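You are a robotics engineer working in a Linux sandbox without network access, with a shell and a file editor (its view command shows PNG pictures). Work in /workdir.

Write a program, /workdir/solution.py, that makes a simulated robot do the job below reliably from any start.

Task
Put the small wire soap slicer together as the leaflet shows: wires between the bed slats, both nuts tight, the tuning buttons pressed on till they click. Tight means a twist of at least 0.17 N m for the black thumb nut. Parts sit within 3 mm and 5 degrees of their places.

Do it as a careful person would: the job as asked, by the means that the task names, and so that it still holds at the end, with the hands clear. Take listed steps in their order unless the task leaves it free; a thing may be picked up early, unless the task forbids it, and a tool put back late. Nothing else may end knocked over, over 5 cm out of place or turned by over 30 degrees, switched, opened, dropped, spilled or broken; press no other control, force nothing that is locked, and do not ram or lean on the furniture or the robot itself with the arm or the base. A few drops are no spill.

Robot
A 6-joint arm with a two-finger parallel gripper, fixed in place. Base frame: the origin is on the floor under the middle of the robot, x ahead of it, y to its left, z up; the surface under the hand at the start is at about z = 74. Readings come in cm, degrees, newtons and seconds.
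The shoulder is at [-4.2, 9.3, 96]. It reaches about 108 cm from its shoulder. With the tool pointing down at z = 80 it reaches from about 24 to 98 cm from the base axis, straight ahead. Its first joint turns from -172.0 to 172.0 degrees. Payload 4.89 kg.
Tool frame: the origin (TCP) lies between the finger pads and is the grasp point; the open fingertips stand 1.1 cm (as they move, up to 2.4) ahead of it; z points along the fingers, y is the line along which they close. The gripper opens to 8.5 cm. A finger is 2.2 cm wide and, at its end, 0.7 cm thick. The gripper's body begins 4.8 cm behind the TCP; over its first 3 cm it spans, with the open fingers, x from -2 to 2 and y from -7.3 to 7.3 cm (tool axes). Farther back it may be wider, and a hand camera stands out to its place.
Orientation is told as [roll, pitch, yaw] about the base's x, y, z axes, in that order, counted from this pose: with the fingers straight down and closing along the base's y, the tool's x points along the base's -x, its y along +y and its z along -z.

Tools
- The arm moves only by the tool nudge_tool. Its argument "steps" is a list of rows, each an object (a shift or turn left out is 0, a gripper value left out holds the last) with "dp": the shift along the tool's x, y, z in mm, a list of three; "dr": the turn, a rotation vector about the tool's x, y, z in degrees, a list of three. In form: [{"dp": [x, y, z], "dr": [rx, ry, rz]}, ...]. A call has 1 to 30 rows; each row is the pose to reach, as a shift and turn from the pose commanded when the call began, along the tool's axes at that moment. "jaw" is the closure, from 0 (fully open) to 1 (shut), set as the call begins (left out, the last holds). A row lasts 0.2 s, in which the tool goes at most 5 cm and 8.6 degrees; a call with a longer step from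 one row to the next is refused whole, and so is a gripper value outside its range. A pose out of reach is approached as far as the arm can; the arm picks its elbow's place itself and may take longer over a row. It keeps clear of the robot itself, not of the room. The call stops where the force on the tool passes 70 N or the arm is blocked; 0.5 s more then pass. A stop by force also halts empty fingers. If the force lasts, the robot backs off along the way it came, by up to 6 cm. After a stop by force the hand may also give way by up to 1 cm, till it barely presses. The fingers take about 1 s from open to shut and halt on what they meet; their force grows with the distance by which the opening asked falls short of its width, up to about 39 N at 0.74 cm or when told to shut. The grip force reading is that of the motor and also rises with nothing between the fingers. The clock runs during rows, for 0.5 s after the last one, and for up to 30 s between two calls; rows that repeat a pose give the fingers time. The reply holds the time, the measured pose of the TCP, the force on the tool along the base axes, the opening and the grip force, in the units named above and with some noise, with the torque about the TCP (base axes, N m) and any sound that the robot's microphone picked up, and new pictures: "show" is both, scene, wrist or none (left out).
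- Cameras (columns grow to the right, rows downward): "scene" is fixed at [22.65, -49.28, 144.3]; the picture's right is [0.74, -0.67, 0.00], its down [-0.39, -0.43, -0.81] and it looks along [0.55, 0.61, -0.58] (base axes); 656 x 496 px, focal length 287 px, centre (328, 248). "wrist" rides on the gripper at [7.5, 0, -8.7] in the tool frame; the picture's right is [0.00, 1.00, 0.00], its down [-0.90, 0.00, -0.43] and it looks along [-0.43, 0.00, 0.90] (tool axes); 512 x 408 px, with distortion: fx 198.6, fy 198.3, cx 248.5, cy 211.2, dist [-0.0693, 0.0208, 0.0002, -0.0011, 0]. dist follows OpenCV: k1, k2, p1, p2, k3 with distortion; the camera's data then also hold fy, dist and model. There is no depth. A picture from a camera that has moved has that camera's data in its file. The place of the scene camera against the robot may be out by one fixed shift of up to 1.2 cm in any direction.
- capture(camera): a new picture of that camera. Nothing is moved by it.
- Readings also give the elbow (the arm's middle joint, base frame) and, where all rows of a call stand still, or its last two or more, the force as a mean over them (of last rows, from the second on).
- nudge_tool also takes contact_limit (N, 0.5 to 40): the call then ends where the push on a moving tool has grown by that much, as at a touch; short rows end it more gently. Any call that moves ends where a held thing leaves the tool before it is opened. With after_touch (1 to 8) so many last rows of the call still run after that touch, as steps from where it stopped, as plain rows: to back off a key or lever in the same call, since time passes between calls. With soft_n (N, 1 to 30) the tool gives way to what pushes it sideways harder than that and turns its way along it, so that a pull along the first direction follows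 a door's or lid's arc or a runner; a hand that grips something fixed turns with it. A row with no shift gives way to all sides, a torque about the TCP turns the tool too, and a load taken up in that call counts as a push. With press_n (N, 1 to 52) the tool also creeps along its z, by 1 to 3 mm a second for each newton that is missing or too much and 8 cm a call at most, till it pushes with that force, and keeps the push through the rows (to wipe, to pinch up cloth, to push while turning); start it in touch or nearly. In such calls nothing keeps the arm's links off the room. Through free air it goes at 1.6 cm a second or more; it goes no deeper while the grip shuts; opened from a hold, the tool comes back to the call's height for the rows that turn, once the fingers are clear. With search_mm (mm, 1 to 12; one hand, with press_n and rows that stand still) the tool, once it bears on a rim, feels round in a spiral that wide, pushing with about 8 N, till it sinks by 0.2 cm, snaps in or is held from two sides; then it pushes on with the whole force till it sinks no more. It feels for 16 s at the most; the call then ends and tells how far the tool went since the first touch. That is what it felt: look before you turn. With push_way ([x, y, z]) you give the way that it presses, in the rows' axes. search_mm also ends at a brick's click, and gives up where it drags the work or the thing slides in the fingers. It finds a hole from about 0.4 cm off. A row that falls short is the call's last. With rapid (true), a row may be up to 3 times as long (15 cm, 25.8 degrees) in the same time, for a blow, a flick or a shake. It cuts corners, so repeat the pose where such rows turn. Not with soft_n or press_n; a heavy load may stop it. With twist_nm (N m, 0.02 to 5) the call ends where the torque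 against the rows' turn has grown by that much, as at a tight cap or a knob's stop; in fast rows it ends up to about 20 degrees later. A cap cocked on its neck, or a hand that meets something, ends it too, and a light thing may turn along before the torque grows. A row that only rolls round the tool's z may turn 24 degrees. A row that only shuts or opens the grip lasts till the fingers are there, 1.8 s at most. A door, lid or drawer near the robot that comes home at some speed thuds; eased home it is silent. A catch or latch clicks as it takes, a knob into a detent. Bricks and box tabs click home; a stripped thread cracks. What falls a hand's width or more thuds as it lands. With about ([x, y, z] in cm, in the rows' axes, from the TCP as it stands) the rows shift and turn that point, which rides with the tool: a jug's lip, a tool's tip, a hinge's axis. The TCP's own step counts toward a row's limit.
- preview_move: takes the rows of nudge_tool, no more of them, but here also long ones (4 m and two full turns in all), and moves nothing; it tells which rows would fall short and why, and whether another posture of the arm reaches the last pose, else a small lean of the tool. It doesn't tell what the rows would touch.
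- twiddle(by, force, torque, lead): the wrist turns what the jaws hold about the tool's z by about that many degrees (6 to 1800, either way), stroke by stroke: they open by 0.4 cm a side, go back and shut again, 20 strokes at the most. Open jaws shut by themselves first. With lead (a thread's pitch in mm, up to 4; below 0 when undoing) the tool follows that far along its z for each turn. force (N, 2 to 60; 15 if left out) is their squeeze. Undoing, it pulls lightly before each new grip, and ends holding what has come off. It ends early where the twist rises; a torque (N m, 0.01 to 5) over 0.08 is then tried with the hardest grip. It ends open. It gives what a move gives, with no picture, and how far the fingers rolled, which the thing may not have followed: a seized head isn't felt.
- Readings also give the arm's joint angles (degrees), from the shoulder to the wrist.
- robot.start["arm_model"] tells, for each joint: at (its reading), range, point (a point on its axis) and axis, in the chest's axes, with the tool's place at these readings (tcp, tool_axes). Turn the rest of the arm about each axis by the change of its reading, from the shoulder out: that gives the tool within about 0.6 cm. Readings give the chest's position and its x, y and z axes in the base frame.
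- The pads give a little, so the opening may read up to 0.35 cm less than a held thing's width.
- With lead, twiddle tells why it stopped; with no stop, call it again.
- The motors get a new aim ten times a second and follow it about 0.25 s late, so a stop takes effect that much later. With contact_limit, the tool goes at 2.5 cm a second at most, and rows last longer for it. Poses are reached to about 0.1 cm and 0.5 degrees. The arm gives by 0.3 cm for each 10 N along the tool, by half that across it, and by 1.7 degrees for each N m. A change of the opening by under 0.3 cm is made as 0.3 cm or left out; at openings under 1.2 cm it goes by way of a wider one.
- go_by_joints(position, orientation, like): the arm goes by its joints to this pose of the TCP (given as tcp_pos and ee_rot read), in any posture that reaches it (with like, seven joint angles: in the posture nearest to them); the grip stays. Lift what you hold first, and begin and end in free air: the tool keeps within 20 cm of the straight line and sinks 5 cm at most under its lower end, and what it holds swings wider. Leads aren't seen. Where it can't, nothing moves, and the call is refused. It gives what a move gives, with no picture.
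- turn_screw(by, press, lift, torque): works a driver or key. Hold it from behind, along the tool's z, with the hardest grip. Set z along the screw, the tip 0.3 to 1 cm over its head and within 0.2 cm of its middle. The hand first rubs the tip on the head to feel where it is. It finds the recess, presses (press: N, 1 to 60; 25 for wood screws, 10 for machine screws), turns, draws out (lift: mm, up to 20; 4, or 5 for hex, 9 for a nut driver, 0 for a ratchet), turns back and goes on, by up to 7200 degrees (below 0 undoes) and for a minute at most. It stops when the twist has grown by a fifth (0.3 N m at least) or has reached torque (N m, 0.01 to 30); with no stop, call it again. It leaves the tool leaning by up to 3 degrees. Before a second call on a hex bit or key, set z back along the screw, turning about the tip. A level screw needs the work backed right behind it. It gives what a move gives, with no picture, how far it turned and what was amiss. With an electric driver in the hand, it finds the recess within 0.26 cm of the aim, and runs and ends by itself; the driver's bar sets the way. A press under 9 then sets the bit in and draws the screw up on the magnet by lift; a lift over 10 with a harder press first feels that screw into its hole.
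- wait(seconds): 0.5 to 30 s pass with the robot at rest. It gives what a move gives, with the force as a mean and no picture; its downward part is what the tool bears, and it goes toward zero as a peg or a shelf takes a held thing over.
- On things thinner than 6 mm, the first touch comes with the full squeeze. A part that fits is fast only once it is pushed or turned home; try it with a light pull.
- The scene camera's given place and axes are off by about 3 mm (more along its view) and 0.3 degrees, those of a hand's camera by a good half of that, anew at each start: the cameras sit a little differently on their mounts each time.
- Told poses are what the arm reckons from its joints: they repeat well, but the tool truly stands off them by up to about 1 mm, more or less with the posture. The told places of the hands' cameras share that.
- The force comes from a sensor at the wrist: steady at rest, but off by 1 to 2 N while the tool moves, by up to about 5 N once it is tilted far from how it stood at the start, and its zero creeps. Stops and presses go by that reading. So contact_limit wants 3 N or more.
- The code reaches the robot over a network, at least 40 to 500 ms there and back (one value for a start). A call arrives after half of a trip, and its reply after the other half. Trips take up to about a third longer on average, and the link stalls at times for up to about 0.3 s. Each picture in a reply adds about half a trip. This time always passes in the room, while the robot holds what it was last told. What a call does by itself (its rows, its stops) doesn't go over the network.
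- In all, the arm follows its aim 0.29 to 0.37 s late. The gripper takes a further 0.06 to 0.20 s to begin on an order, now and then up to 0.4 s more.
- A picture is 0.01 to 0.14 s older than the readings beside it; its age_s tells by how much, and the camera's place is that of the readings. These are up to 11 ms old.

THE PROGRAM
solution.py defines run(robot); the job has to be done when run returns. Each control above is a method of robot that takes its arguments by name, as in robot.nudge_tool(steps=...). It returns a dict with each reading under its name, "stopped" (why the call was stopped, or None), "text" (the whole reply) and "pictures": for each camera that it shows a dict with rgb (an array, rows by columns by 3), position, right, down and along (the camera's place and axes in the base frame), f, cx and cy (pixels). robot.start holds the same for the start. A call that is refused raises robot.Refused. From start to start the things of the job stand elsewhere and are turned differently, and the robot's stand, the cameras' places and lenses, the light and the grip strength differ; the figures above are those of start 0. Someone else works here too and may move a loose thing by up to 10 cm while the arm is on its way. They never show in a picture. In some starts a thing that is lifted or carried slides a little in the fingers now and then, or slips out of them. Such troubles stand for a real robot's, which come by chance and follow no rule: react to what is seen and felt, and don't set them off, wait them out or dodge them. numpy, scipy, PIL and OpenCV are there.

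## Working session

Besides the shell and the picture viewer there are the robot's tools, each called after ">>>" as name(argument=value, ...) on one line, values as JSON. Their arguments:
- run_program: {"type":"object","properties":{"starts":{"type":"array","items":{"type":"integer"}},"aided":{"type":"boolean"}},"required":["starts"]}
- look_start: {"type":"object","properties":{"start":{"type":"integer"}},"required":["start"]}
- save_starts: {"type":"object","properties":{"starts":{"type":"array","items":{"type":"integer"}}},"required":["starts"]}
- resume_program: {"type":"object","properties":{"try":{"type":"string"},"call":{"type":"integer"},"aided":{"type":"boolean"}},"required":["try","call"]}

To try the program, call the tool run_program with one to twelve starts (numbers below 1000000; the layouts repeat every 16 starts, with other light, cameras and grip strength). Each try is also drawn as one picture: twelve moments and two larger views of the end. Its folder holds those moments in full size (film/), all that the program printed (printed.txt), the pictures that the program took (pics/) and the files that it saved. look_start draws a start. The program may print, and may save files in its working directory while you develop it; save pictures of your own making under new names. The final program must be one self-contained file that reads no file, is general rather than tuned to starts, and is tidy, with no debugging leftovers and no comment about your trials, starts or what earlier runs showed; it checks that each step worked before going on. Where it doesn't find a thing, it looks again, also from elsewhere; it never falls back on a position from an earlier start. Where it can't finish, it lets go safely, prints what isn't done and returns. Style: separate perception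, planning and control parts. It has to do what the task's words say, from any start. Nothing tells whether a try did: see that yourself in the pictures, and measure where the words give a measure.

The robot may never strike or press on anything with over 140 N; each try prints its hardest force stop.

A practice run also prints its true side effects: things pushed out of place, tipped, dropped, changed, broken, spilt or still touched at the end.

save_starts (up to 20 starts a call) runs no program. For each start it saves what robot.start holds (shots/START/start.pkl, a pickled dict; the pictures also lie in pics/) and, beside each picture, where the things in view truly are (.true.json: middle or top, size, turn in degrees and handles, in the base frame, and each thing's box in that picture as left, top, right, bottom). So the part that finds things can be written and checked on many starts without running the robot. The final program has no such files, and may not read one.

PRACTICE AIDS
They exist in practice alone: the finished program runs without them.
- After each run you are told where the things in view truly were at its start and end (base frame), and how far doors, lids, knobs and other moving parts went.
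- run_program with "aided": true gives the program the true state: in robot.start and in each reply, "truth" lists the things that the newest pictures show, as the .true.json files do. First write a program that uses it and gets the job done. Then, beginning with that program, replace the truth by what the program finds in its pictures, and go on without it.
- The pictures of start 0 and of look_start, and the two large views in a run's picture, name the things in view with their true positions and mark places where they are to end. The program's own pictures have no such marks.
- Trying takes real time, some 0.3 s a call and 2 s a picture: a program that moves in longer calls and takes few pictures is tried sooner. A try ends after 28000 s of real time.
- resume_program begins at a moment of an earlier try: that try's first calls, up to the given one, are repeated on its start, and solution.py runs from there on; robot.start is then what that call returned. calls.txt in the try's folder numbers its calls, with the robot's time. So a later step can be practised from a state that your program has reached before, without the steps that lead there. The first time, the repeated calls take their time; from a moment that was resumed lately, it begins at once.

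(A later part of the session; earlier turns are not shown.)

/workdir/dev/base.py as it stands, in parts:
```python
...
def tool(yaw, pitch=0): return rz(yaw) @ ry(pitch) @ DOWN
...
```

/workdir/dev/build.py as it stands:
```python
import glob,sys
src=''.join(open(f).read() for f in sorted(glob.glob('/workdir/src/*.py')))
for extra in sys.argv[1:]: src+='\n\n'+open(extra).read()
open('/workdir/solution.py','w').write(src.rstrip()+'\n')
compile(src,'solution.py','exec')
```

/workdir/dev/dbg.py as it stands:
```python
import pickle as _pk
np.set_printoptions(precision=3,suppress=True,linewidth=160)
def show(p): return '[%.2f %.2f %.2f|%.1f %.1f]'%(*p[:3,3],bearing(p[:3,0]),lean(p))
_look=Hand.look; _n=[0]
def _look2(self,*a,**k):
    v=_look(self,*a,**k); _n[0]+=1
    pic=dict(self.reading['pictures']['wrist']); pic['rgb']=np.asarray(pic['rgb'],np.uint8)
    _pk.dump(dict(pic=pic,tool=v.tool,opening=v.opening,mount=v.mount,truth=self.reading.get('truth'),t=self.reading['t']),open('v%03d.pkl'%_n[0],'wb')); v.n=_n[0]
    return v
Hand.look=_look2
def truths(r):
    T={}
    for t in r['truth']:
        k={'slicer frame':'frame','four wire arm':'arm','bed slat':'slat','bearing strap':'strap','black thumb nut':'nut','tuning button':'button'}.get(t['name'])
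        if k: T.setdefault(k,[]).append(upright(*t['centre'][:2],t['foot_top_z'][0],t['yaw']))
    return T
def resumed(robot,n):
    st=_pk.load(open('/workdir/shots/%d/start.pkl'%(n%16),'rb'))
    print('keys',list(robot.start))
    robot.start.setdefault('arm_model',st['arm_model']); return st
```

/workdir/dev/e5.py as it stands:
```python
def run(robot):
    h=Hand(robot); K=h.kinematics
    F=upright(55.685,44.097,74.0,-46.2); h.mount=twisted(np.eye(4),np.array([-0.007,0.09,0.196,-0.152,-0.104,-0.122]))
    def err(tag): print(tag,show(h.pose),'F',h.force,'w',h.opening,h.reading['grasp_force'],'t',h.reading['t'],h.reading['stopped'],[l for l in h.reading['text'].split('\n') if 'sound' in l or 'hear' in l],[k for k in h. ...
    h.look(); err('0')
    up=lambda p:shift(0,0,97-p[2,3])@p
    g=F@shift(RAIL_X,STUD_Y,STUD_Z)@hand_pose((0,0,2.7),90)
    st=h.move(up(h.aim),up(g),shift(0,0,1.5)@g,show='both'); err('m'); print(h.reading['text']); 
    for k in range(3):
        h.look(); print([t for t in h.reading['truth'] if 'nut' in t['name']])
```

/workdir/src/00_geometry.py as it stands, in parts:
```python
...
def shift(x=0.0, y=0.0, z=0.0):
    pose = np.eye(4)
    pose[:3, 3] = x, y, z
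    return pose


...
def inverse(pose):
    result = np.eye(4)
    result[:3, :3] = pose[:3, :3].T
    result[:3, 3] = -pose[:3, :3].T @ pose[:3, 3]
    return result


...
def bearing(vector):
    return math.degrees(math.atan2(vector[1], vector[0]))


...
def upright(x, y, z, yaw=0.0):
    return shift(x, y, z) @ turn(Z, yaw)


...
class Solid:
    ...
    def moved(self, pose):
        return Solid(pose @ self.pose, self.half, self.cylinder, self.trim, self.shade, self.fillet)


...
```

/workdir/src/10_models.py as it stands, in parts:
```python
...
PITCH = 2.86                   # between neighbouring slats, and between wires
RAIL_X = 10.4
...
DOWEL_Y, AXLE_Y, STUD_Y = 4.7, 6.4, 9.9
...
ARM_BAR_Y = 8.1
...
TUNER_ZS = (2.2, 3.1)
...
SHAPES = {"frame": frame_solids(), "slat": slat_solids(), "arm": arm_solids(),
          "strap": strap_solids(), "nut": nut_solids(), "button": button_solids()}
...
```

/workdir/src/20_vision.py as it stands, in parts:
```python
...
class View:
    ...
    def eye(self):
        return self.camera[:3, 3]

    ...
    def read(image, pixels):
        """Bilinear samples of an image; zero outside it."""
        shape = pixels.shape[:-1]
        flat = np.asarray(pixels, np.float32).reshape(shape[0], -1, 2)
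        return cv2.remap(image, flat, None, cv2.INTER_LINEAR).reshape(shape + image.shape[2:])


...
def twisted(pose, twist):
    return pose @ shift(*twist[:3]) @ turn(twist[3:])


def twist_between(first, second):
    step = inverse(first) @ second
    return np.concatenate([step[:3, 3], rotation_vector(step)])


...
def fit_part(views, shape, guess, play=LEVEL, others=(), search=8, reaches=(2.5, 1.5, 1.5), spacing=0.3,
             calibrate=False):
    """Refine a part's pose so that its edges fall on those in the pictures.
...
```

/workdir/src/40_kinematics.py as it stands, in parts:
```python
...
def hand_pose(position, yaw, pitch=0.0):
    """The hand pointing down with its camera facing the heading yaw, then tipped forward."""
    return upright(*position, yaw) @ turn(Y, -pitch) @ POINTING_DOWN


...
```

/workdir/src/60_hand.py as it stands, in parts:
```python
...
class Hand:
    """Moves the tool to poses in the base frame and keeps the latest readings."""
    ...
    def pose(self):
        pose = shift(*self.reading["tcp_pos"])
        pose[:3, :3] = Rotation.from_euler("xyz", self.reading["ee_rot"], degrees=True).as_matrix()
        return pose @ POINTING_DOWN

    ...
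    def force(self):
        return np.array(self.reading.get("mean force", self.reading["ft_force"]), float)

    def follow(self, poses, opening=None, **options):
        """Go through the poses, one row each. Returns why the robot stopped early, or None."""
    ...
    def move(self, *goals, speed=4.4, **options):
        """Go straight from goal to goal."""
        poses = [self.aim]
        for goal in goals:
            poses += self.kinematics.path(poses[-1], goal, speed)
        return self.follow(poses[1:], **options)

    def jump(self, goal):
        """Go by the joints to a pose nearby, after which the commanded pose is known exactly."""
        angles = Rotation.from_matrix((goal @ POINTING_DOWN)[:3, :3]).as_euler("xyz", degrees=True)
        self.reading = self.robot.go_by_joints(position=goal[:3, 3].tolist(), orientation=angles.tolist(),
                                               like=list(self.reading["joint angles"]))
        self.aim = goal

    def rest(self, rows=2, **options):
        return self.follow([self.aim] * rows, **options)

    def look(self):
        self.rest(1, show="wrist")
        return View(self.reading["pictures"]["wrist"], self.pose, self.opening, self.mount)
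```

>>> resume_program(try="014_start11", call=112, aided=true)

```text
start 11: the program ran to its end; ended at 248 s after 6 calls; force stops 0; side effects: wc arm is still touched; picture: runs/015_start11/film.png
truly, at the start (base frame, cm): slicer frame middle [55.8, 44.1, 76.8], turned -46.0 degrees; four wire arm middle [37.7, 67.7, 81.0], turned -37.0 degrees; bed slat middle [75.2, 37.6, 76.7], turned -45.0 degrees; bed slat middle [78.5, 34.3, 76.7], turned -45.0 degrees; bed slat middle [81.8, 30.9, 76.7], turned -45.0 degrees; bed slat middle [85.2, 27.6, 76.7], turned -45.0 degrees; bed slat middle [88.5, 24.3, 76.7], turned -45.0 degrees; bearing strap middle [89.4, 13.3, 74.4], turned 44.0 degrees; bearing strap middle [60.0, 20.9, 75.0], turned 104.0 degrees; tuning button middle [22.6, 61.2, 75.5], turned -37.0 degrees; tuning button middle [25.7, 59.4, 75.5], turned -161.0 degrees; tuning button middle [31.4, 54.6, 75.5], turned -37.0 degrees; tuning button middle [35.8, 51.3, 75.5], turned -37.0 degrees; black thumb nut middle [64.6, 25.7, 75.5], turned 148.0 degrees; black thumb nut middle [77.5, 14.6, 75.5], turned -45.0 degrees
truly, at the end (base frame, cm): slicer frame middle [55.6, 44.3, 76.8], turned -46.0 degrees; four wire arm middle [54.3, 43.2, 82.8], turned -46.0 degrees; bed slat middle [50.6, 47.5, 78.1], turned -46.0 degrees; bed slat middle [52.6, 45.4, 78.1], turned -46.0 degrees; bed slat middle [54.7, 43.4, 78.1], turned -46.0 degrees; bed slat middle [56.6, 41.3, 78.1], turned -46.0 degrees; bed slat middle [58.6, 39.2, 78.1], turned -46.0 degrees; bearing strap middle [68.2, 41.9, 78.4], turned -46.0 degrees; bearing strap middle [53.6, 56.9, 78.4], turned 134.0 degrees; tuning button middle [35.8, 51.3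, 75.5], turned -37.0 degrees; black thumb nut middle [70.0, 43.7, 80.2], turned 51.0 degrees; black thumb nut middle [77.5, 14.6, 75.5], turned -45.0 degrees; slicer parts board middle [77.1, 26.2, 74.4], turned -45.0 degrees; soap slicer leaflet middle [75.2, 70.8, 87.3], turned -46.0 degrees; wing nut middle [77.0, 38.4, 47.7], turned -45.0 degrees; wing nut middle [81.1, 34.3, 47.7], turned -45.0 degrees
inhand [-0.04  0.04 -0.01 -0.67 -0.   -0.  ] 0.7735056965353269 41
rel [ 0.02  0.02 -0.19  0.03 -0.   -0.2 ]
touch [70.03 43.36 82.12|-136.4 179.3] F [ 0.4 -0.1  0.6] [0.0, -0.02, -0.01] w 2.42 21.6 t 230.1 j7 -19.6 ["stopped in row 10: the force on the tool changed by as much as was asked; the commanded pose now lies on the row's line, as far along as the tool got"] {'stopped': "stopped in row 10: the force on the tool changed by as much as was asked; the commanded pose now lies on the row's line, as far along as the tool got", 'stopped in row 10': "the force on the tool changed by as much as was asked; the commanded pose now lies on the row's line, as far along as the tool got"}
tw [70.33 43.41 82.48|126.8 179.6] F [ 4.59 -1.41  1.13] [0.01, 0.21, 0.16] w 3.67 0.0 t 246.9 j7 77.4 ['fingers rolled: 78.0', 'strokes: 3', 'stopped: the twist at the wrist rose to the torque asked for'] {'stopped': 'the twist at the wrist rose to the torque asked for', 'fingers rolled': 78.0, 'strokes': 3}
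{'name': 'black thumb nut', 'centre': [70.0, 43.7, 80.2], 'size': [2.5, 2.5, 1.5], 'yaw': 51.0, 'tilt': 0, 'foot_top_z': [79.4, 80.9]}
```

```bash
cd /workdir && tail -7 runs/015_start11/calls.txt && cat > dev/e7.py <<'E'
def run(robot):
    h=Hand(robot); K=h.kinematics
    F=upright(55.685,44.097,74.0,-46.2)
    def err(tag): print(tag,'z %.2f yaw %.0f'%(h.pose[2,3],bearing(h.pose[:3,0])),'F',h.force.round(1),'T',h.reading['wrist_torque'][2],'w',h.opening,h.reading['grasp_force'],'t',h.reading['t'],(h.reading['stopped'] or '')[:60],[l for l in h.reading['text'].split('\n') if 'sound' in l or 'hear' in l])
    err('0'); h.rest(1,opening=3.2)
    z=h.pose[2,3]-74
    P=lambda a,z:F@shift(RAIL_X,STUD_Y,z)@hand_pose((0,0,0),90+a)
    h.move(P(20,z+.3)); h.jump(P(20,z))
    for k in range(32):
        st=h.follow([P(20,z)]+[P(20-a,z-a/3600) for a in (10,30,50,70,90,100)],opening=0,twist_nm=0.2); err('turn%d'%k)
        if st: break
        z-=100/3600
        h.follow([P(-80,z)]+[P(-80+a,z) for a in (10,30,50,70,90,100)],opening=3.2)
        if k%8==0: h.look(); print([t for t in h.reading['truth'] if 'thumb' in t['name']][0])
    h.rest(3); err('rest'); h.look(); print([t for t in h.reading['truth'] if 'thumb' in t['name']][0])
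E
python - <<'E'
s=open('/workdir/dev/e7.py').read()
s=s.replace("def run(robot):","def run(robot):\n    pass",1)
open('/workdir/dev/e7.py','w').write(s)
E
python dev/build.py dev/dbg.py dev/e7.py
```

```text
112 225.3 s nudge_tool
113 226.4 s go_by_joints
114 227.4 s nudge_tool
115 230.1 s nudge_tool
116 231.1 s nudge_tool
117 246.9 s twiddle
118 247.9 s nudge_tool
```

>>> resume_program(try="015_start11", call=116, aided=true)

```text
start 11: the program ran to its end; ended at 351 s after 51 calls; force stops 0; side effects: wc nut is still touched; picture: runs/016_start11/film.png
truly, at the start (base frame, cm): slicer frame middle [55.8, 44.1, 76.8], turned -46.0 degrees; four wire arm middle [37.7, 67.7, 81.0], turned -37.0 degrees; bed slat middle [75.2, 37.6, 76.7], turned -45.0 degrees; bed slat middle [78.5, 34.3, 76.7], turned -45.0 degrees; bed slat middle [81.8, 30.9, 76.7], turned -45.0 degrees; bed slat middle [85.2, 27.6, 76.7], turned -45.0 degrees; bed slat middle [88.5, 24.3, 76.7], turned -45.0 degrees; bearing strap middle [89.4, 13.3, 74.4], turned 44.0 degrees; bearing strap middle [60.0, 20.9, 75.0], turned 104.0 degrees; tuning button middle [22.6, 61.2, 75.5], turned -37.0 degrees; tuning button middle [25.7, 59.4, 75.5], turned -161.0 degrees; tuning button middle [31.4, 54.6, 75.5], turned -37.0 degrees; tuning button middle [35.8, 51.3, 75.5], turned -37.0 degrees; black thumb nut middle [64.6, 25.7, 75.5], turned 148.0 degrees; black thumb nut middle [77.5, 14.6, 75.5], turned -45.0 degrees
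truly, at the end (base frame, cm): slicer frame middle [55.8, 44.1, 76.8], turned -46.0 degrees; four wire arm middle [54.5, 42.9, 82.8], turned -46.0 degrees; bed slat middle [50.8, 47.3, 78.1], turned -46.0 degrees; bed slat middle [52.7, 45.2, 78.1], turned -46.0 degrees; bed slat middle [54.8, 43.2, 78.1], turned -47.0 degrees; bed slat middle [56.7, 41.1, 78.1], turned -46.0 degrees; bed slat middle [58.7, 39.0, 78.1], turned -46.0 degrees; bearing strap middle [68.3, 41.6, 78.4], turned -46.0 degrees; bearing strap middle [53.9, 56.7, 78.4], turned 133.0 degrees; tuning button middle [35.8, 51.3, 75.5], turned -37.0 degrees; black thumb nut middle [70.1, 43.4, 79.6], turned 158.0 degrees; black thumb nut middle [77.5, 14.6, 75.5], turned -45.0 degrees; slicer parts board middle [77.1, 26.2, 74.4], turned -45.0 degrees; soap slicer leaflet middle [75.2, 70.8, 87.3], turned -46.0 degrees; wing nut middle [77.0, 38.4, 47.7], turned -45.0 degrees; wing nut middle [81.1, 34.3, 47.7], turned -45.0 degrees
0 z 82.12 yaw -136 F [ 0.2 -0.   0.4] T -0.01 w 2.42 21.9 t 231.1  []
turn0 z 82.08 yaw 144 F [3.4 0.3 0.1] T 0.0 w 2.5 21.4 t 238.0  []
{'name': 'black thumb nut', 'centre': [70.1, 43.4, 80.2], 'size': [2.5, 2.5, 1.5], 'yaw': 47.0, 'tilt': 0, 'foot_top_z': [79.4, 80.9]}
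turn1 z 82.10 yaw 144 F [4.  0.3 0.1] T 0.01 w 2.46 22.5 t 244.0  []
turn2 z 82.11 yaw 144 F [3.1 0.5 2.1] T -0.01 w 2.5 21.6 t 249.4  []
turn3 z 82.04 yaw 144 F [3.7 0.4 0. ] T 0.02 w 2.5 21.5 t 254.6  []
turn4 z 81.99 yaw 144 F [ 2.5 -0.3 -0.1] T 0.02 w 2.42 21.7 t 260.0  []
turn5 z 82.01 yaw 144 F [ 2.7 -0.6  1.7] T 0.02 w 2.5 22.5 t 265.2  []
turn6 z 81.97 yaw 144 F [3.1 0.3 0. ] T 0.02 w 2.5 21.4 t 270.2  []
turn7 z 81.89 yaw 144 F [2.4 0.7 0.1] T 0.03 w 2.42 21.6 t 275.4  []
turn8 z 81.86 yaw 144 F [ 3.6  0.3 -0.3] T 0.02 w 2.5 22.0 t 280.4  []
{'name': 'black thumb nut', 'centre': [70.1, 43.4, 80.0], 'size': [2.5, 2.5, 1.5], 'yaw': -32.0, 'tilt': 0, 'foot_top_z': [79.2, 80.7]}
turn9 z 81.84 yaw 144 F [ 3.3 -0.1  0.1] T 0.04 w 2.5 22.1 t 286.7  []
turn10 z 81.81 yaw 144 F [3.2 0.5 0. ] T 0.0 w 2.42 21.7 t 291.7  []
turn11 z 81.77 yaw 144 F [ 3.7 -0.4  0.2] T 0.03 w 2.5 22.0 t 296.6  []
turn12 z 81.76 yaw 144 F [ 3.1 -0.4  0. ] T 0.01 w 2.5 21.7 t 302.0  []
turn13 z 81.71 yaw 144 F [0.5 0.5 0.2] T 0.05 w 2.42 22.1 t 307.1  []
turn14 z 81.69 yaw 144 F [ 3.4  0.5 -0.4] T 0.02 w 2.5 21.9 t 312.1  []
turn15 z 81.67 yaw 144 F [3.8 1.3 0.1] T 0.05 w 2.5 21.7 t 317.3  []
turn16 z 81.67 yaw 144 F [4.6 0.1 0.4] T 0.02 w 2.42 22.2 t 322.5  []
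{'name': 'black thumb nut', 'centre': [70.1, 43.4, 79.7], 'size': [2.5, 2.5, 1.5], 'yaw': -111.0, 'tilt': 0, 'foot_top_z': [79.0, 80.5]}
turn17 z 81.61 yaw 144 F [-0.2  0.8  0.3] T 0.03 w 2.5 21.6 t 328.5  []
turn18 z 81.60 yaw 144 F [3.6 0.5 0.6] T 0.04 w 2.5 21.8 t 333.6  []
turn19 z 81.52 yaw 144 F [ 4.1 -0.2 -0.1] T 0.01 w 2.42 21.5 t 338.6  []
turn20 z 81.50 yaw 144 F [ 3.5  0.6 -0.1] T 0.05 w 2.5 22.1 t 344.1  []
turn21 z 81.53 yaw 171 F [-0.3 -0.6 -0.1] T -0.05 w 2.42 21.8 t 348.8 stopped in row 7: the torque grew by the amount asked; the c []
rest z 81.53 yaw 173 F [ 0.2 -0.3  0.8] T 0.01 w 2.42 21.5 t 350.2  []
{'name': 'black thumb nut', 'centre': [70.1, 43.4, 79.6], 'size': [2.5, 2.5, 1.5], 'yaw': 158.0, 'tilt': 0, 'foot_top_z': [78.9, 80.4]}
```

```bash
cd /workdir && tail -5 runs/016_start11/calls.txt && cat > dev/e7.py <<'E'
def run(robot):
    h=Hand(robot); K=h.kinematics
    F=upright(55.685,44.097,74.0,-46.2)
    z=h.pose[2,3]-74
    P=lambda a,z:F@shift(RAIL_X,STUD_Y,z)@hand_pose((0,0,0),90+a)
    h.jump(P(20,z)); h.rest(2,opening=0); out=[]
    for a in range(2,100,2):
        h.follow([P(20-a,z-a/3600)]); snd=[l for l in h.reading['text'].split('\n') if 'sound' in l or 'hear' in l or 'crack' in l]
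        out.append('%d:%.2f%s'%(a,h.reading['wrist_torque'][2],snd or ''))
    print(' '.join(out)); h.look(); print([t for t in h.reading['truth'] if 'thumb' in t['name']][0]); print(h.reading['text'])
E
python dev/build.py dev/dbg.py dev/e7.py
```

```text
163 344.1 s nudge_tool
164 346.4 s nudge_tool
165 348.8 s nudge_tool
166 350.2 s nudge_tool
167 351.2 s nudge_tool
```

>>> resume_program(try="016_start11", call=164, aided=true)

```text
start 11: the program ran to its end; ended at 400 s after 52 calls; force stops 0; side effects: wc nut is still touched; picture: runs/017_start11/film.png
truly, at the start (base frame, cm): slicer frame middle [55.8, 44.1, 76.8], turned -46.0 degrees; four wire arm middle [37.7, 67.7, 81.0], turned -37.0 degrees; bed slat middle [75.2, 37.6, 76.7], turned -45.0 degrees; bed slat middle [78.5, 34.3, 76.7], turned -45.0 degrees; bed slat middle [81.8, 30.9, 76.7], turned -45.0 degrees; bed slat middle [85.2, 27.6, 76.7], turned -45.0 degrees; bed slat middle [88.5, 24.3, 76.7], turned -45.0 degrees; bearing strap middle [89.4, 13.3, 74.4], turned 44.0 degrees; bearing strap middle [60.0, 20.9, 75.0], turned 104.0 degrees; tuning button middle [22.6, 61.2, 75.5], turned -37.0 degrees; tuning button middle [25.7, 59.4, 75.5], turned -161.0 degrees; tuning button middle [31.4, 54.6, 75.5], turned -37.0 degrees; tuning button middle [35.8, 51.3, 75.5], turned -37.0 degrees; black thumb nut middle [64.6, 25.7, 75.5], turned 148.0 degrees; black thumb nut middle [77.5, 14.6, 75.5], turned -45.0 degrees
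truly, at the end (base frame, cm): slicer frame middle [55.8, 44.1, 76.8], turned -46.0 degrees; four wire arm middle [54.5, 42.9, 82.8], turned -46.0 degrees; bed slat middle [50.8, 47.3, 78.1], turned -46.0 degrees; bed slat middle [52.7, 45.2, 78.1], turned -46.0 degrees; bed slat middle [54.8, 43.2, 78.1], turned -47.0 degrees; bed slat middle [56.7, 41.1, 78.1], turned -46.0 degrees; bed slat middle [58.7, 39.0, 78.1], turned -46.0 degrees; bearing strap middle [68.3, 41.6, 78.4], turned -46.0 degrees; bearing strap middle [53.8, 56.7, 78.4], turned 133.0 degrees; tuning button middle [35.8, 51.3, 75.5], turned -37.0 degrees; black thumb nut middle [70.1, 43.4, 79.6], turned 134.0 degrees; black thumb nut middle [77.5, 14.6, 75.5], turned -45.0 degrees; slicer parts board middle [77.1, 26.2, 74.4], turned -45.0 degrees; soap slicer leaflet middle [75.2, 70.8, 87.3], turned -46.0 degrees; wing nut middle [77.0, 38.4, 47.7], turned -45.0 degrees; wing nut middle [81.1, 34.3, 47.7], turned -45.0 degrees
2:0.02 4:0.04 6:0.02 8:0.03 10:0.02 12:0.02 14:0.03 16:0.03 18:0.02 20:-0.01 22:0.02 24:-0.01 26:0.04 28:0.01 30:0.02 32:0.02 34:0.01 36:0.01 38:0.00 40:0.02 42:-0.01 44:0.04 46:0.05 48:0.06 50:0.05 52:0.06 54:0.11 56:0.09 58:0.12 60:0.11 62:0.12 64:0.18 66:0.22 68:0.24 70:0.22 72:0.19 74:0.16 76:0.15 78:0.15 80:0.12 82:0.06 84:0.17 86:0.22 88:0.23 90:0.30 92:0.30 94:0.29 96:0.38 98:0.34
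{'name': 'black thumb nut', 'centre': [70.1, 43.4, 79.6], 'size': [2.5, 2.5, 1.5], 'yaw': 134.0, 'tilt': 0, 'foot_top_z': [78.9, 80.4]}
t: 399.6
tcp_pos: [70.06, 43.46, 81.47]
ee_rot: [0.0, -0.1, -33.9]
ft_force: [0.7, 0.7, 0.0]
mean force: [-0.12, 0.02, 0.47]
wrist_torque: [-0.01, -0.12, 0.21]
width: 2.46
grasp_force: 21.8
joint angles: [24.2, 48.3, 0.0, 70.1, 118.4, 90.1, 58.1]
elbow: [34.61, 13.6, 124.29]
joints allow a turn about the tool's z of: [110.0, -230.0]
chest position: [-0.01, 0.01, 96.0]
chest axes: [[1.0, 0.0, 0.0], [0.0, 1.0, 0.0], [0.0, 0.0, 1.0]]
```

```bash
cd /workdir && tail -2 runs/017_start11/calls.txt && cat > dev/e8.py <<'E'
def run(robot):
    h=Hand(robot); K=h.kinematics
    F=upright(55.685,44.097,74.0,-46.2); h.mount=twisted(np.eye(4),np.array([-0.007,0.09,0.196,-0.152,-0.104,-0.122]))
    std=('t:','tcp_pos','ee_rot','ft_force','wrist_torque','width','grasp_force','joint angles','elbow','chest','joints allow','mean force')
    def err(tag): print(tag,'z %.2f'%(h.pose[2,3]-74),'F',h.force.round(1),'w',h.opening,'t',h.reading['t'],[l[:110] for l in h.reading['text'].split('\n') if not l.startswith(std)])
    A=F@shift(0,-1.7,2.6); fs=[s.moved(F) for s in SHAPES['frame']]; As=[s.moved(A) for s in SHAPES['arm']]
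    up=lambda p:shift(0,0,94-p[2,3])@p
    h.rest(2,opening=3.2); h.move(shift(0,0,3)@h.aim); h.jump(shift(0,0,1)@h.aim)
    for k,xy in enumerate(((35.8,51.3),(31.4,54.6),(25.7,59.4))):
        B=upright(*xy,74.8,-37); G=hand_pose((0,0,2.7),0)
        h.move(up(h.aim),up(B@G),opening=3.2); h.move(shift(0,0,4)@B@G); v=h.look(); f=fit_part([v],SHAPES['button'],B); print('btn',show(f.pose),f.support); B=upright(*f.pose[:3,3],-37)
        h.move(B@G,speed=1.5); h.rest(2,opening=0); inhand=inverse(h.pose)@B
        seat=A@shift((k-1.5)*PITCH,-ARM_BAR_Y,TUNER_ZS[0]); g=seat@inverse(inhand)
        h.move(up(h.aim),up(g),shift(0,0,2.2)@g); v=h.look()
        f=fit_part([v],SHAPES['button'],v.tool@inhand,play=(.2,.05,.1,.3,2,.3)); print('inhand',twist_between(v.tool@inhand,f.pose).round(2),f.support,f.count); inhand=inverse(v.tool)@f.pose
        f=fit_part([v],SHAPES['arm'],A,others=fs+[s.moved(f.pose) for s in SHAPES['button']]); print('arm',twist_between(A,f.pose).round(2),f.support,f.count)
        g=f.pose@inverse(A)@seat@inverse(inhand)
        st=h.follow([shift(0,0,1.8-.2*j)@g for j in range(0,12)],contact_limit=5); print('rel',twist_between(seat,h.pose@inhand).round(2)); err('touch')
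        if k==0:
            for j in range(12): h.follow([shift(0,0,-.15)@h.aim]); err('%d'%j)
        elif k==1:
            h.rest(15,press_n=45); err('press')
        else:
            h.rest(3,opening=2.6); h.move(shift(0,0,3)@h.aim); h.rest(2,opening=0); h.follow([shift(0,0,-.2*j)@h.aim for j in range(1,16)],contact_limit=5); err('top'); h.rest(15,press_n=45); err('press')
        h.rest(2,opening=2.6 if k<2 else 0); h.move(shift(0,0,5)@h.aim); h.jump(hand_pose(h.pose[:3,3]+(0,0,1),-46)); h.look(); print([t['foot_top_z'] for t in h.reading['truth'] if 'button' in t['name']])
E
python dev/build.py dev/dbg.py dev/e8.py
```

```text
215 398.6 s nudge_tool
216 399.6 s nudge_tool
```

>>> resume_program(try="017_start11", call=216, aided=true)

```text
start 11: the program crashed; ended at 503 s after 55 calls; force stops 1, the hardest at 123 N; side effects: none; picture: runs/018_start11/film.png
truly, at the start (base frame, cm): slicer frame middle [55.8, 44.1, 76.8], turned -46.0 degrees; four wire arm middle [37.7, 67.7, 81.0], turned -37.0 degrees; bed slat middle [75.2, 37.6, 76.7], turned -45.0 degrees; bed slat middle [78.5, 34.3, 76.7], turned -45.0 degrees; bed slat middle [81.8, 30.9, 76.7], turned -45.0 degrees; bed slat middle [85.2, 27.6, 76.7], turned -45.0 degrees; bed slat middle [88.5, 24.3, 76.7], turned -45.0 degrees; bearing strap middle [89.4, 13.3, 74.4], turned 44.0 degrees; bearing strap middle [60.0, 20.9, 75.0], turned 104.0 degrees; tuning button middle [22.6, 61.2, 75.5], turned -37.0 degrees; tuning button middle [25.7, 59.4, 75.5], turned -161.0 degrees; tuning button middle [31.4, 54.6, 75.5], turned -37.0 degrees; tuning button middle [35.8, 51.3, 75.5], turned -37.0 degrees; black thumb nut middle [64.6, 25.7, 75.5], turned 148.0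 degrees; black thumb nut middle [77.5, 14.6, 75.5], turned -45.0 degrees
truly, at the end (base frame, cm): slicer frame middle [56.1, 42.9, 76.8], turned -51.0 degrees; four wire arm middle [54.7, 41.8, 82.8], turned -51.0 degrees; bed slat middle [51.4, 46.5, 78.1], turned -51.0 degrees; bed slat middle [53.2, 44.2, 78.1], turned -51.0 degrees; bed slat middle [55.1, 42.1, 78.1], turned -51.0 degrees; bed slat middle [56.8, 39.8, 78.1], turned -51.0 degrees; bed slat middle [58.6, 37.6, 78.1], turned -51.0 degrees; bearing strap middle [68.4, 39.5, 78.4], turned -50.0 degrees; tuning button middle [49.8, 38.9, 74.8], turned 101.0 degrees; tuning button middle [46.9, 38.5, 79.9], turned -71.0 degrees; tuning button middle [45.7, 40.0, 79.8], turned -36.0 degrees; black thumb nut middle [17.5, -3.0, 5.3], turned 177.0 degrees; black thumb nut middle [77.5, 14.6, 75.5], turned -45.0 degrees; slicer parts board middle [77.1, 26.2, 74.4], turned -45.0 degrees; slicer arm board middle [35.5, 64.7, 74.4], turned -37.0 degrees; soap slicer leaflet middle [75.2, 70.8, 87.3], turned -46.0 degrees
[-3.5 -1.9 16.3] w 1.76 t 434.3 []
5 z 7.50 F [-4.1 -2.7 18. ] w 1.76 t 435.3 []
6 z 7.33 F [-3.4 -0.5 17.5] w 1.72 t 436.3 []
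7 z 7.33 F [-4.6 -2.7 19.7] w 1.72 t 437.3 []
8 z 6.69 F [-1.4 -1.3  9.1] w 1.72 t 438.3 []
9 z 6.68 F [ 0.4  0.5 12. ] w 1.72 t 439.3 []
10 z 6.68 F [-0.3 -1.5 14.4] w 1.72 t 440.3 []
11 z 6.66 F [-0.8 -0.1 19. ] w 1.72 t 441.3 []
[[79.0, 80.5]]
btn [31.33 54.62 74.80|-36.9 0.0] 0.961157101282861
inhand [ 0.05 -0.01 -0.02  0.01 -0.13  0.  ] 1.0 13
arm [ 0.09 -0.49  0.01 -0.    0.01 -4.64] 0.5268220881557457 284
rel [-0.55 -0.29  0.86  0.01 -0.03 -4.6 ]
touch z 8.37 F [0.1 0.2 0.1] w 1.79 t 463.2 ['stopped in row 8: the force on the tool changed by as much as was asked; the commanded pose now lies on the ro']
press z 6.60 F [-4.5 -0.5 28.4] w 1.72 t 466.2 ['stops so far: 1, the hardest at 123 N', 'stopped in row 12: the force on the tool passed its limit at 123 N (the readings are from after the stop); the']
[[78.8, 81.3], [79.0, 80.5]]
btn [25.63 59.47 74.80|-36.9 0.0] 0.9224341290598431
inhand [ 0.03 -0.03 -0.03  0.01 -0.19  0.  ] 1.0 14
arm [ 0.09 -0.47 -0.   -0.01  0.   -4.62] 0.6314325854214333 322
rel [-0.58 -0.51  0.84  0.01 -0.09 -4.5 ]
touch z 8.38 F [-0.2  0.1  0. ] w 1.79 t 488.2 ['stops so far: 1, the hardest at 123 N', 'stopped in row 9: the force on the tool changed by as much as was asked; the commanded pose now lies on the ro']
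top z 8.72 F [-0.3  0.4  0.7] w 0.0 t 496.5 ['stops so far: 1, the hardest at 123 N', 'stopped in row 15: the force on the tool changed by as much as was asked; the commanded pose now lies on the r']
press z 8.36 F [ 1.2  8.8 37.6] w 0.0 t 500.3 ['stops so far: 1, the hardest at 123 N']
Traceback (most recent call last):
  File "solution.py", line 792, in run
    h.rest(2,opening=2.6 if k<2 else 0); h.move(shift(0,0,5)@h.aim); h.jump(hand_pose(h.pose[:3,3]+(0,0,1),-46)); h.look(); print([t['foot_top_z'] for t in h.reading['truth'] if 'button' in t['name']])
                                         ~~~~~~^^^^^^^^^^^^^^^^^^^^
  File "solution.py", line 727, in move
    return self.follow(poses[1:], **options)
           ~~~~~~~~~~~^^^^^^^^^^^^^^^^^^^^^^
  File "solution.py", line 719, in follow
    raise RuntimeError("the hand did not arrive")
RuntimeError: the hand did not arrive
```

```bash
cd /workdir && head -c 2200 runs/018_start11/printed.txt; ls runs/018_start11 runs/018_start11/film
```

```text
btn [35.73 51.32 74.80|-36.8 0.0] 0.9945351752881266
inhand [ 0.04 -0.03 -0.02  0.01 -0.08  0.  ] 1.0 12
arm [ 0.93 -0.63  0.01  0.01  0.02 -4.54] 0.8161290539119281 259
rel [ 0.3  -0.24  0.17 -0.19  0.02 -4.3 ]
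touch z 7.66 F [0.  0.2 0.9] w 1.76 t 429.3 ['stopped in row 12: the force on the tool changed by as much as was asked; the commanded pose now lies on the r']
0 z 7.66 F [-0.2 -0.1  2.8] w 1.76 t 430.3 []
1 z 7.66 F [-0.9 -0.6  7.4] w 1.76 t 431.3 []
2 z 7.65 F [-2.1 -1.1 10.1] w 1.76 t 432.3 []
3 z 7.63 F [-2.9 -1.7 14.7] w 1.76 t 433.3 []
4 z 7.59 F [-3.5 -1.9 16.3] w 1.76 t 434.3 []
5 z 7.50 F [-4.1 -2.7 18. ] w 1.76 t 435.3 []
6 z 7.33 F [-3.4 -0.5 17.5] w 1.72 t 436.3 []
7 z 7.33 F [-4.6 -2.7 19.7] w 1.72 t 437.3 []
8 z 6.69 F [-1.4 -1.3  9.1] w 1.72 t 438.3 []
9 z 6.68 F [ 0.4  0.5 12. ] w 1.72 t 439.3 []
10 z 6.68 F [-0.3 -1.5 14.4] w 1.72 t 440.3 []
11 z 6.66 F [-0.8 -0.1 19. ] w 1.72 t 441.3 []
[[79.0, 80.5]]
btn [31.33 54.62 74.80|-36.9 0.0] 0.961157101282861
inhand [ 0.05 -0.01 -0.02  0.01 -0.13  0.  ] 1.0 13
arm [ 0.09 -0.49  0.01 -0.    0.01 -4.64] 0.5268220881557457 284
rel [-0.55 -0.29  0.86  0.01 -0.03 -4.6 ]
touch z 8.37 F [0.1 0.2 0.1] w 1.79 t 463.2 ['stopped in row 8: the force on the tool changed by as much as was asked; the commanded pose now lies on the ro']
press z 6.60 F [-4.5 -0.5 28.4] w 1.72 t 466.2 ['stops so far: 1, the hardest at 123 N', 'stopped in row 12: the force on the tool passed its limit at 123 N (the readings are from after the stop); the']
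[[78.8, 81.3], [79.0, 80.5]]
btn [25.63 59.47 74.80|-36.9 0.0] 0.9224341290598431
inhand [ 0.03 -0.03 -0.03  0.01 -0.19  0.  ] 1.0 14
arm [ 0.09 -0.47 -0.   -0.01  0.   -4.62] 0.6314325854214333 322
rel [-0.58 -0.51  0.84  0.01 -0.09 -4.5 ]
touch z 8.38 F [-0.2  0.1  0. ] w 1.79 t 488.2 ['stops so far: 1, the hardest at 123 N', 'stopped in row 9: the force on the tool changed by as much as was asked; the commanded pose now lies on the ro']
top z 8.72 F [-0.3  0.4  0.7] w 0.0 t 496.5 ['stops so far: 1, the hardest at 123 N', 'stopped in row 15: the force on the tool changed by as much as was asked; the commanded pose now lies on the r']
press z 8.36 F [ 1.2  8.8 37.6] w 0.0 t 500runs/018_start11:
calls.txt
film
film.png
pics
printed.txt
solution.py
v001.pkl
v002.pkl
v003.pkl
v004.pkl
v005.pkl
v006.pkl
v007.pkl
v008.pkl

runs/018_start11/film:
00_0s.png
01_30s.png
02_53s.png
03_76s.png
04_101s.png
05_127s.png
06_165s.png
07_213s.png
08_266s.png
09_335s.png
10_416s.png
11_503s.png
```

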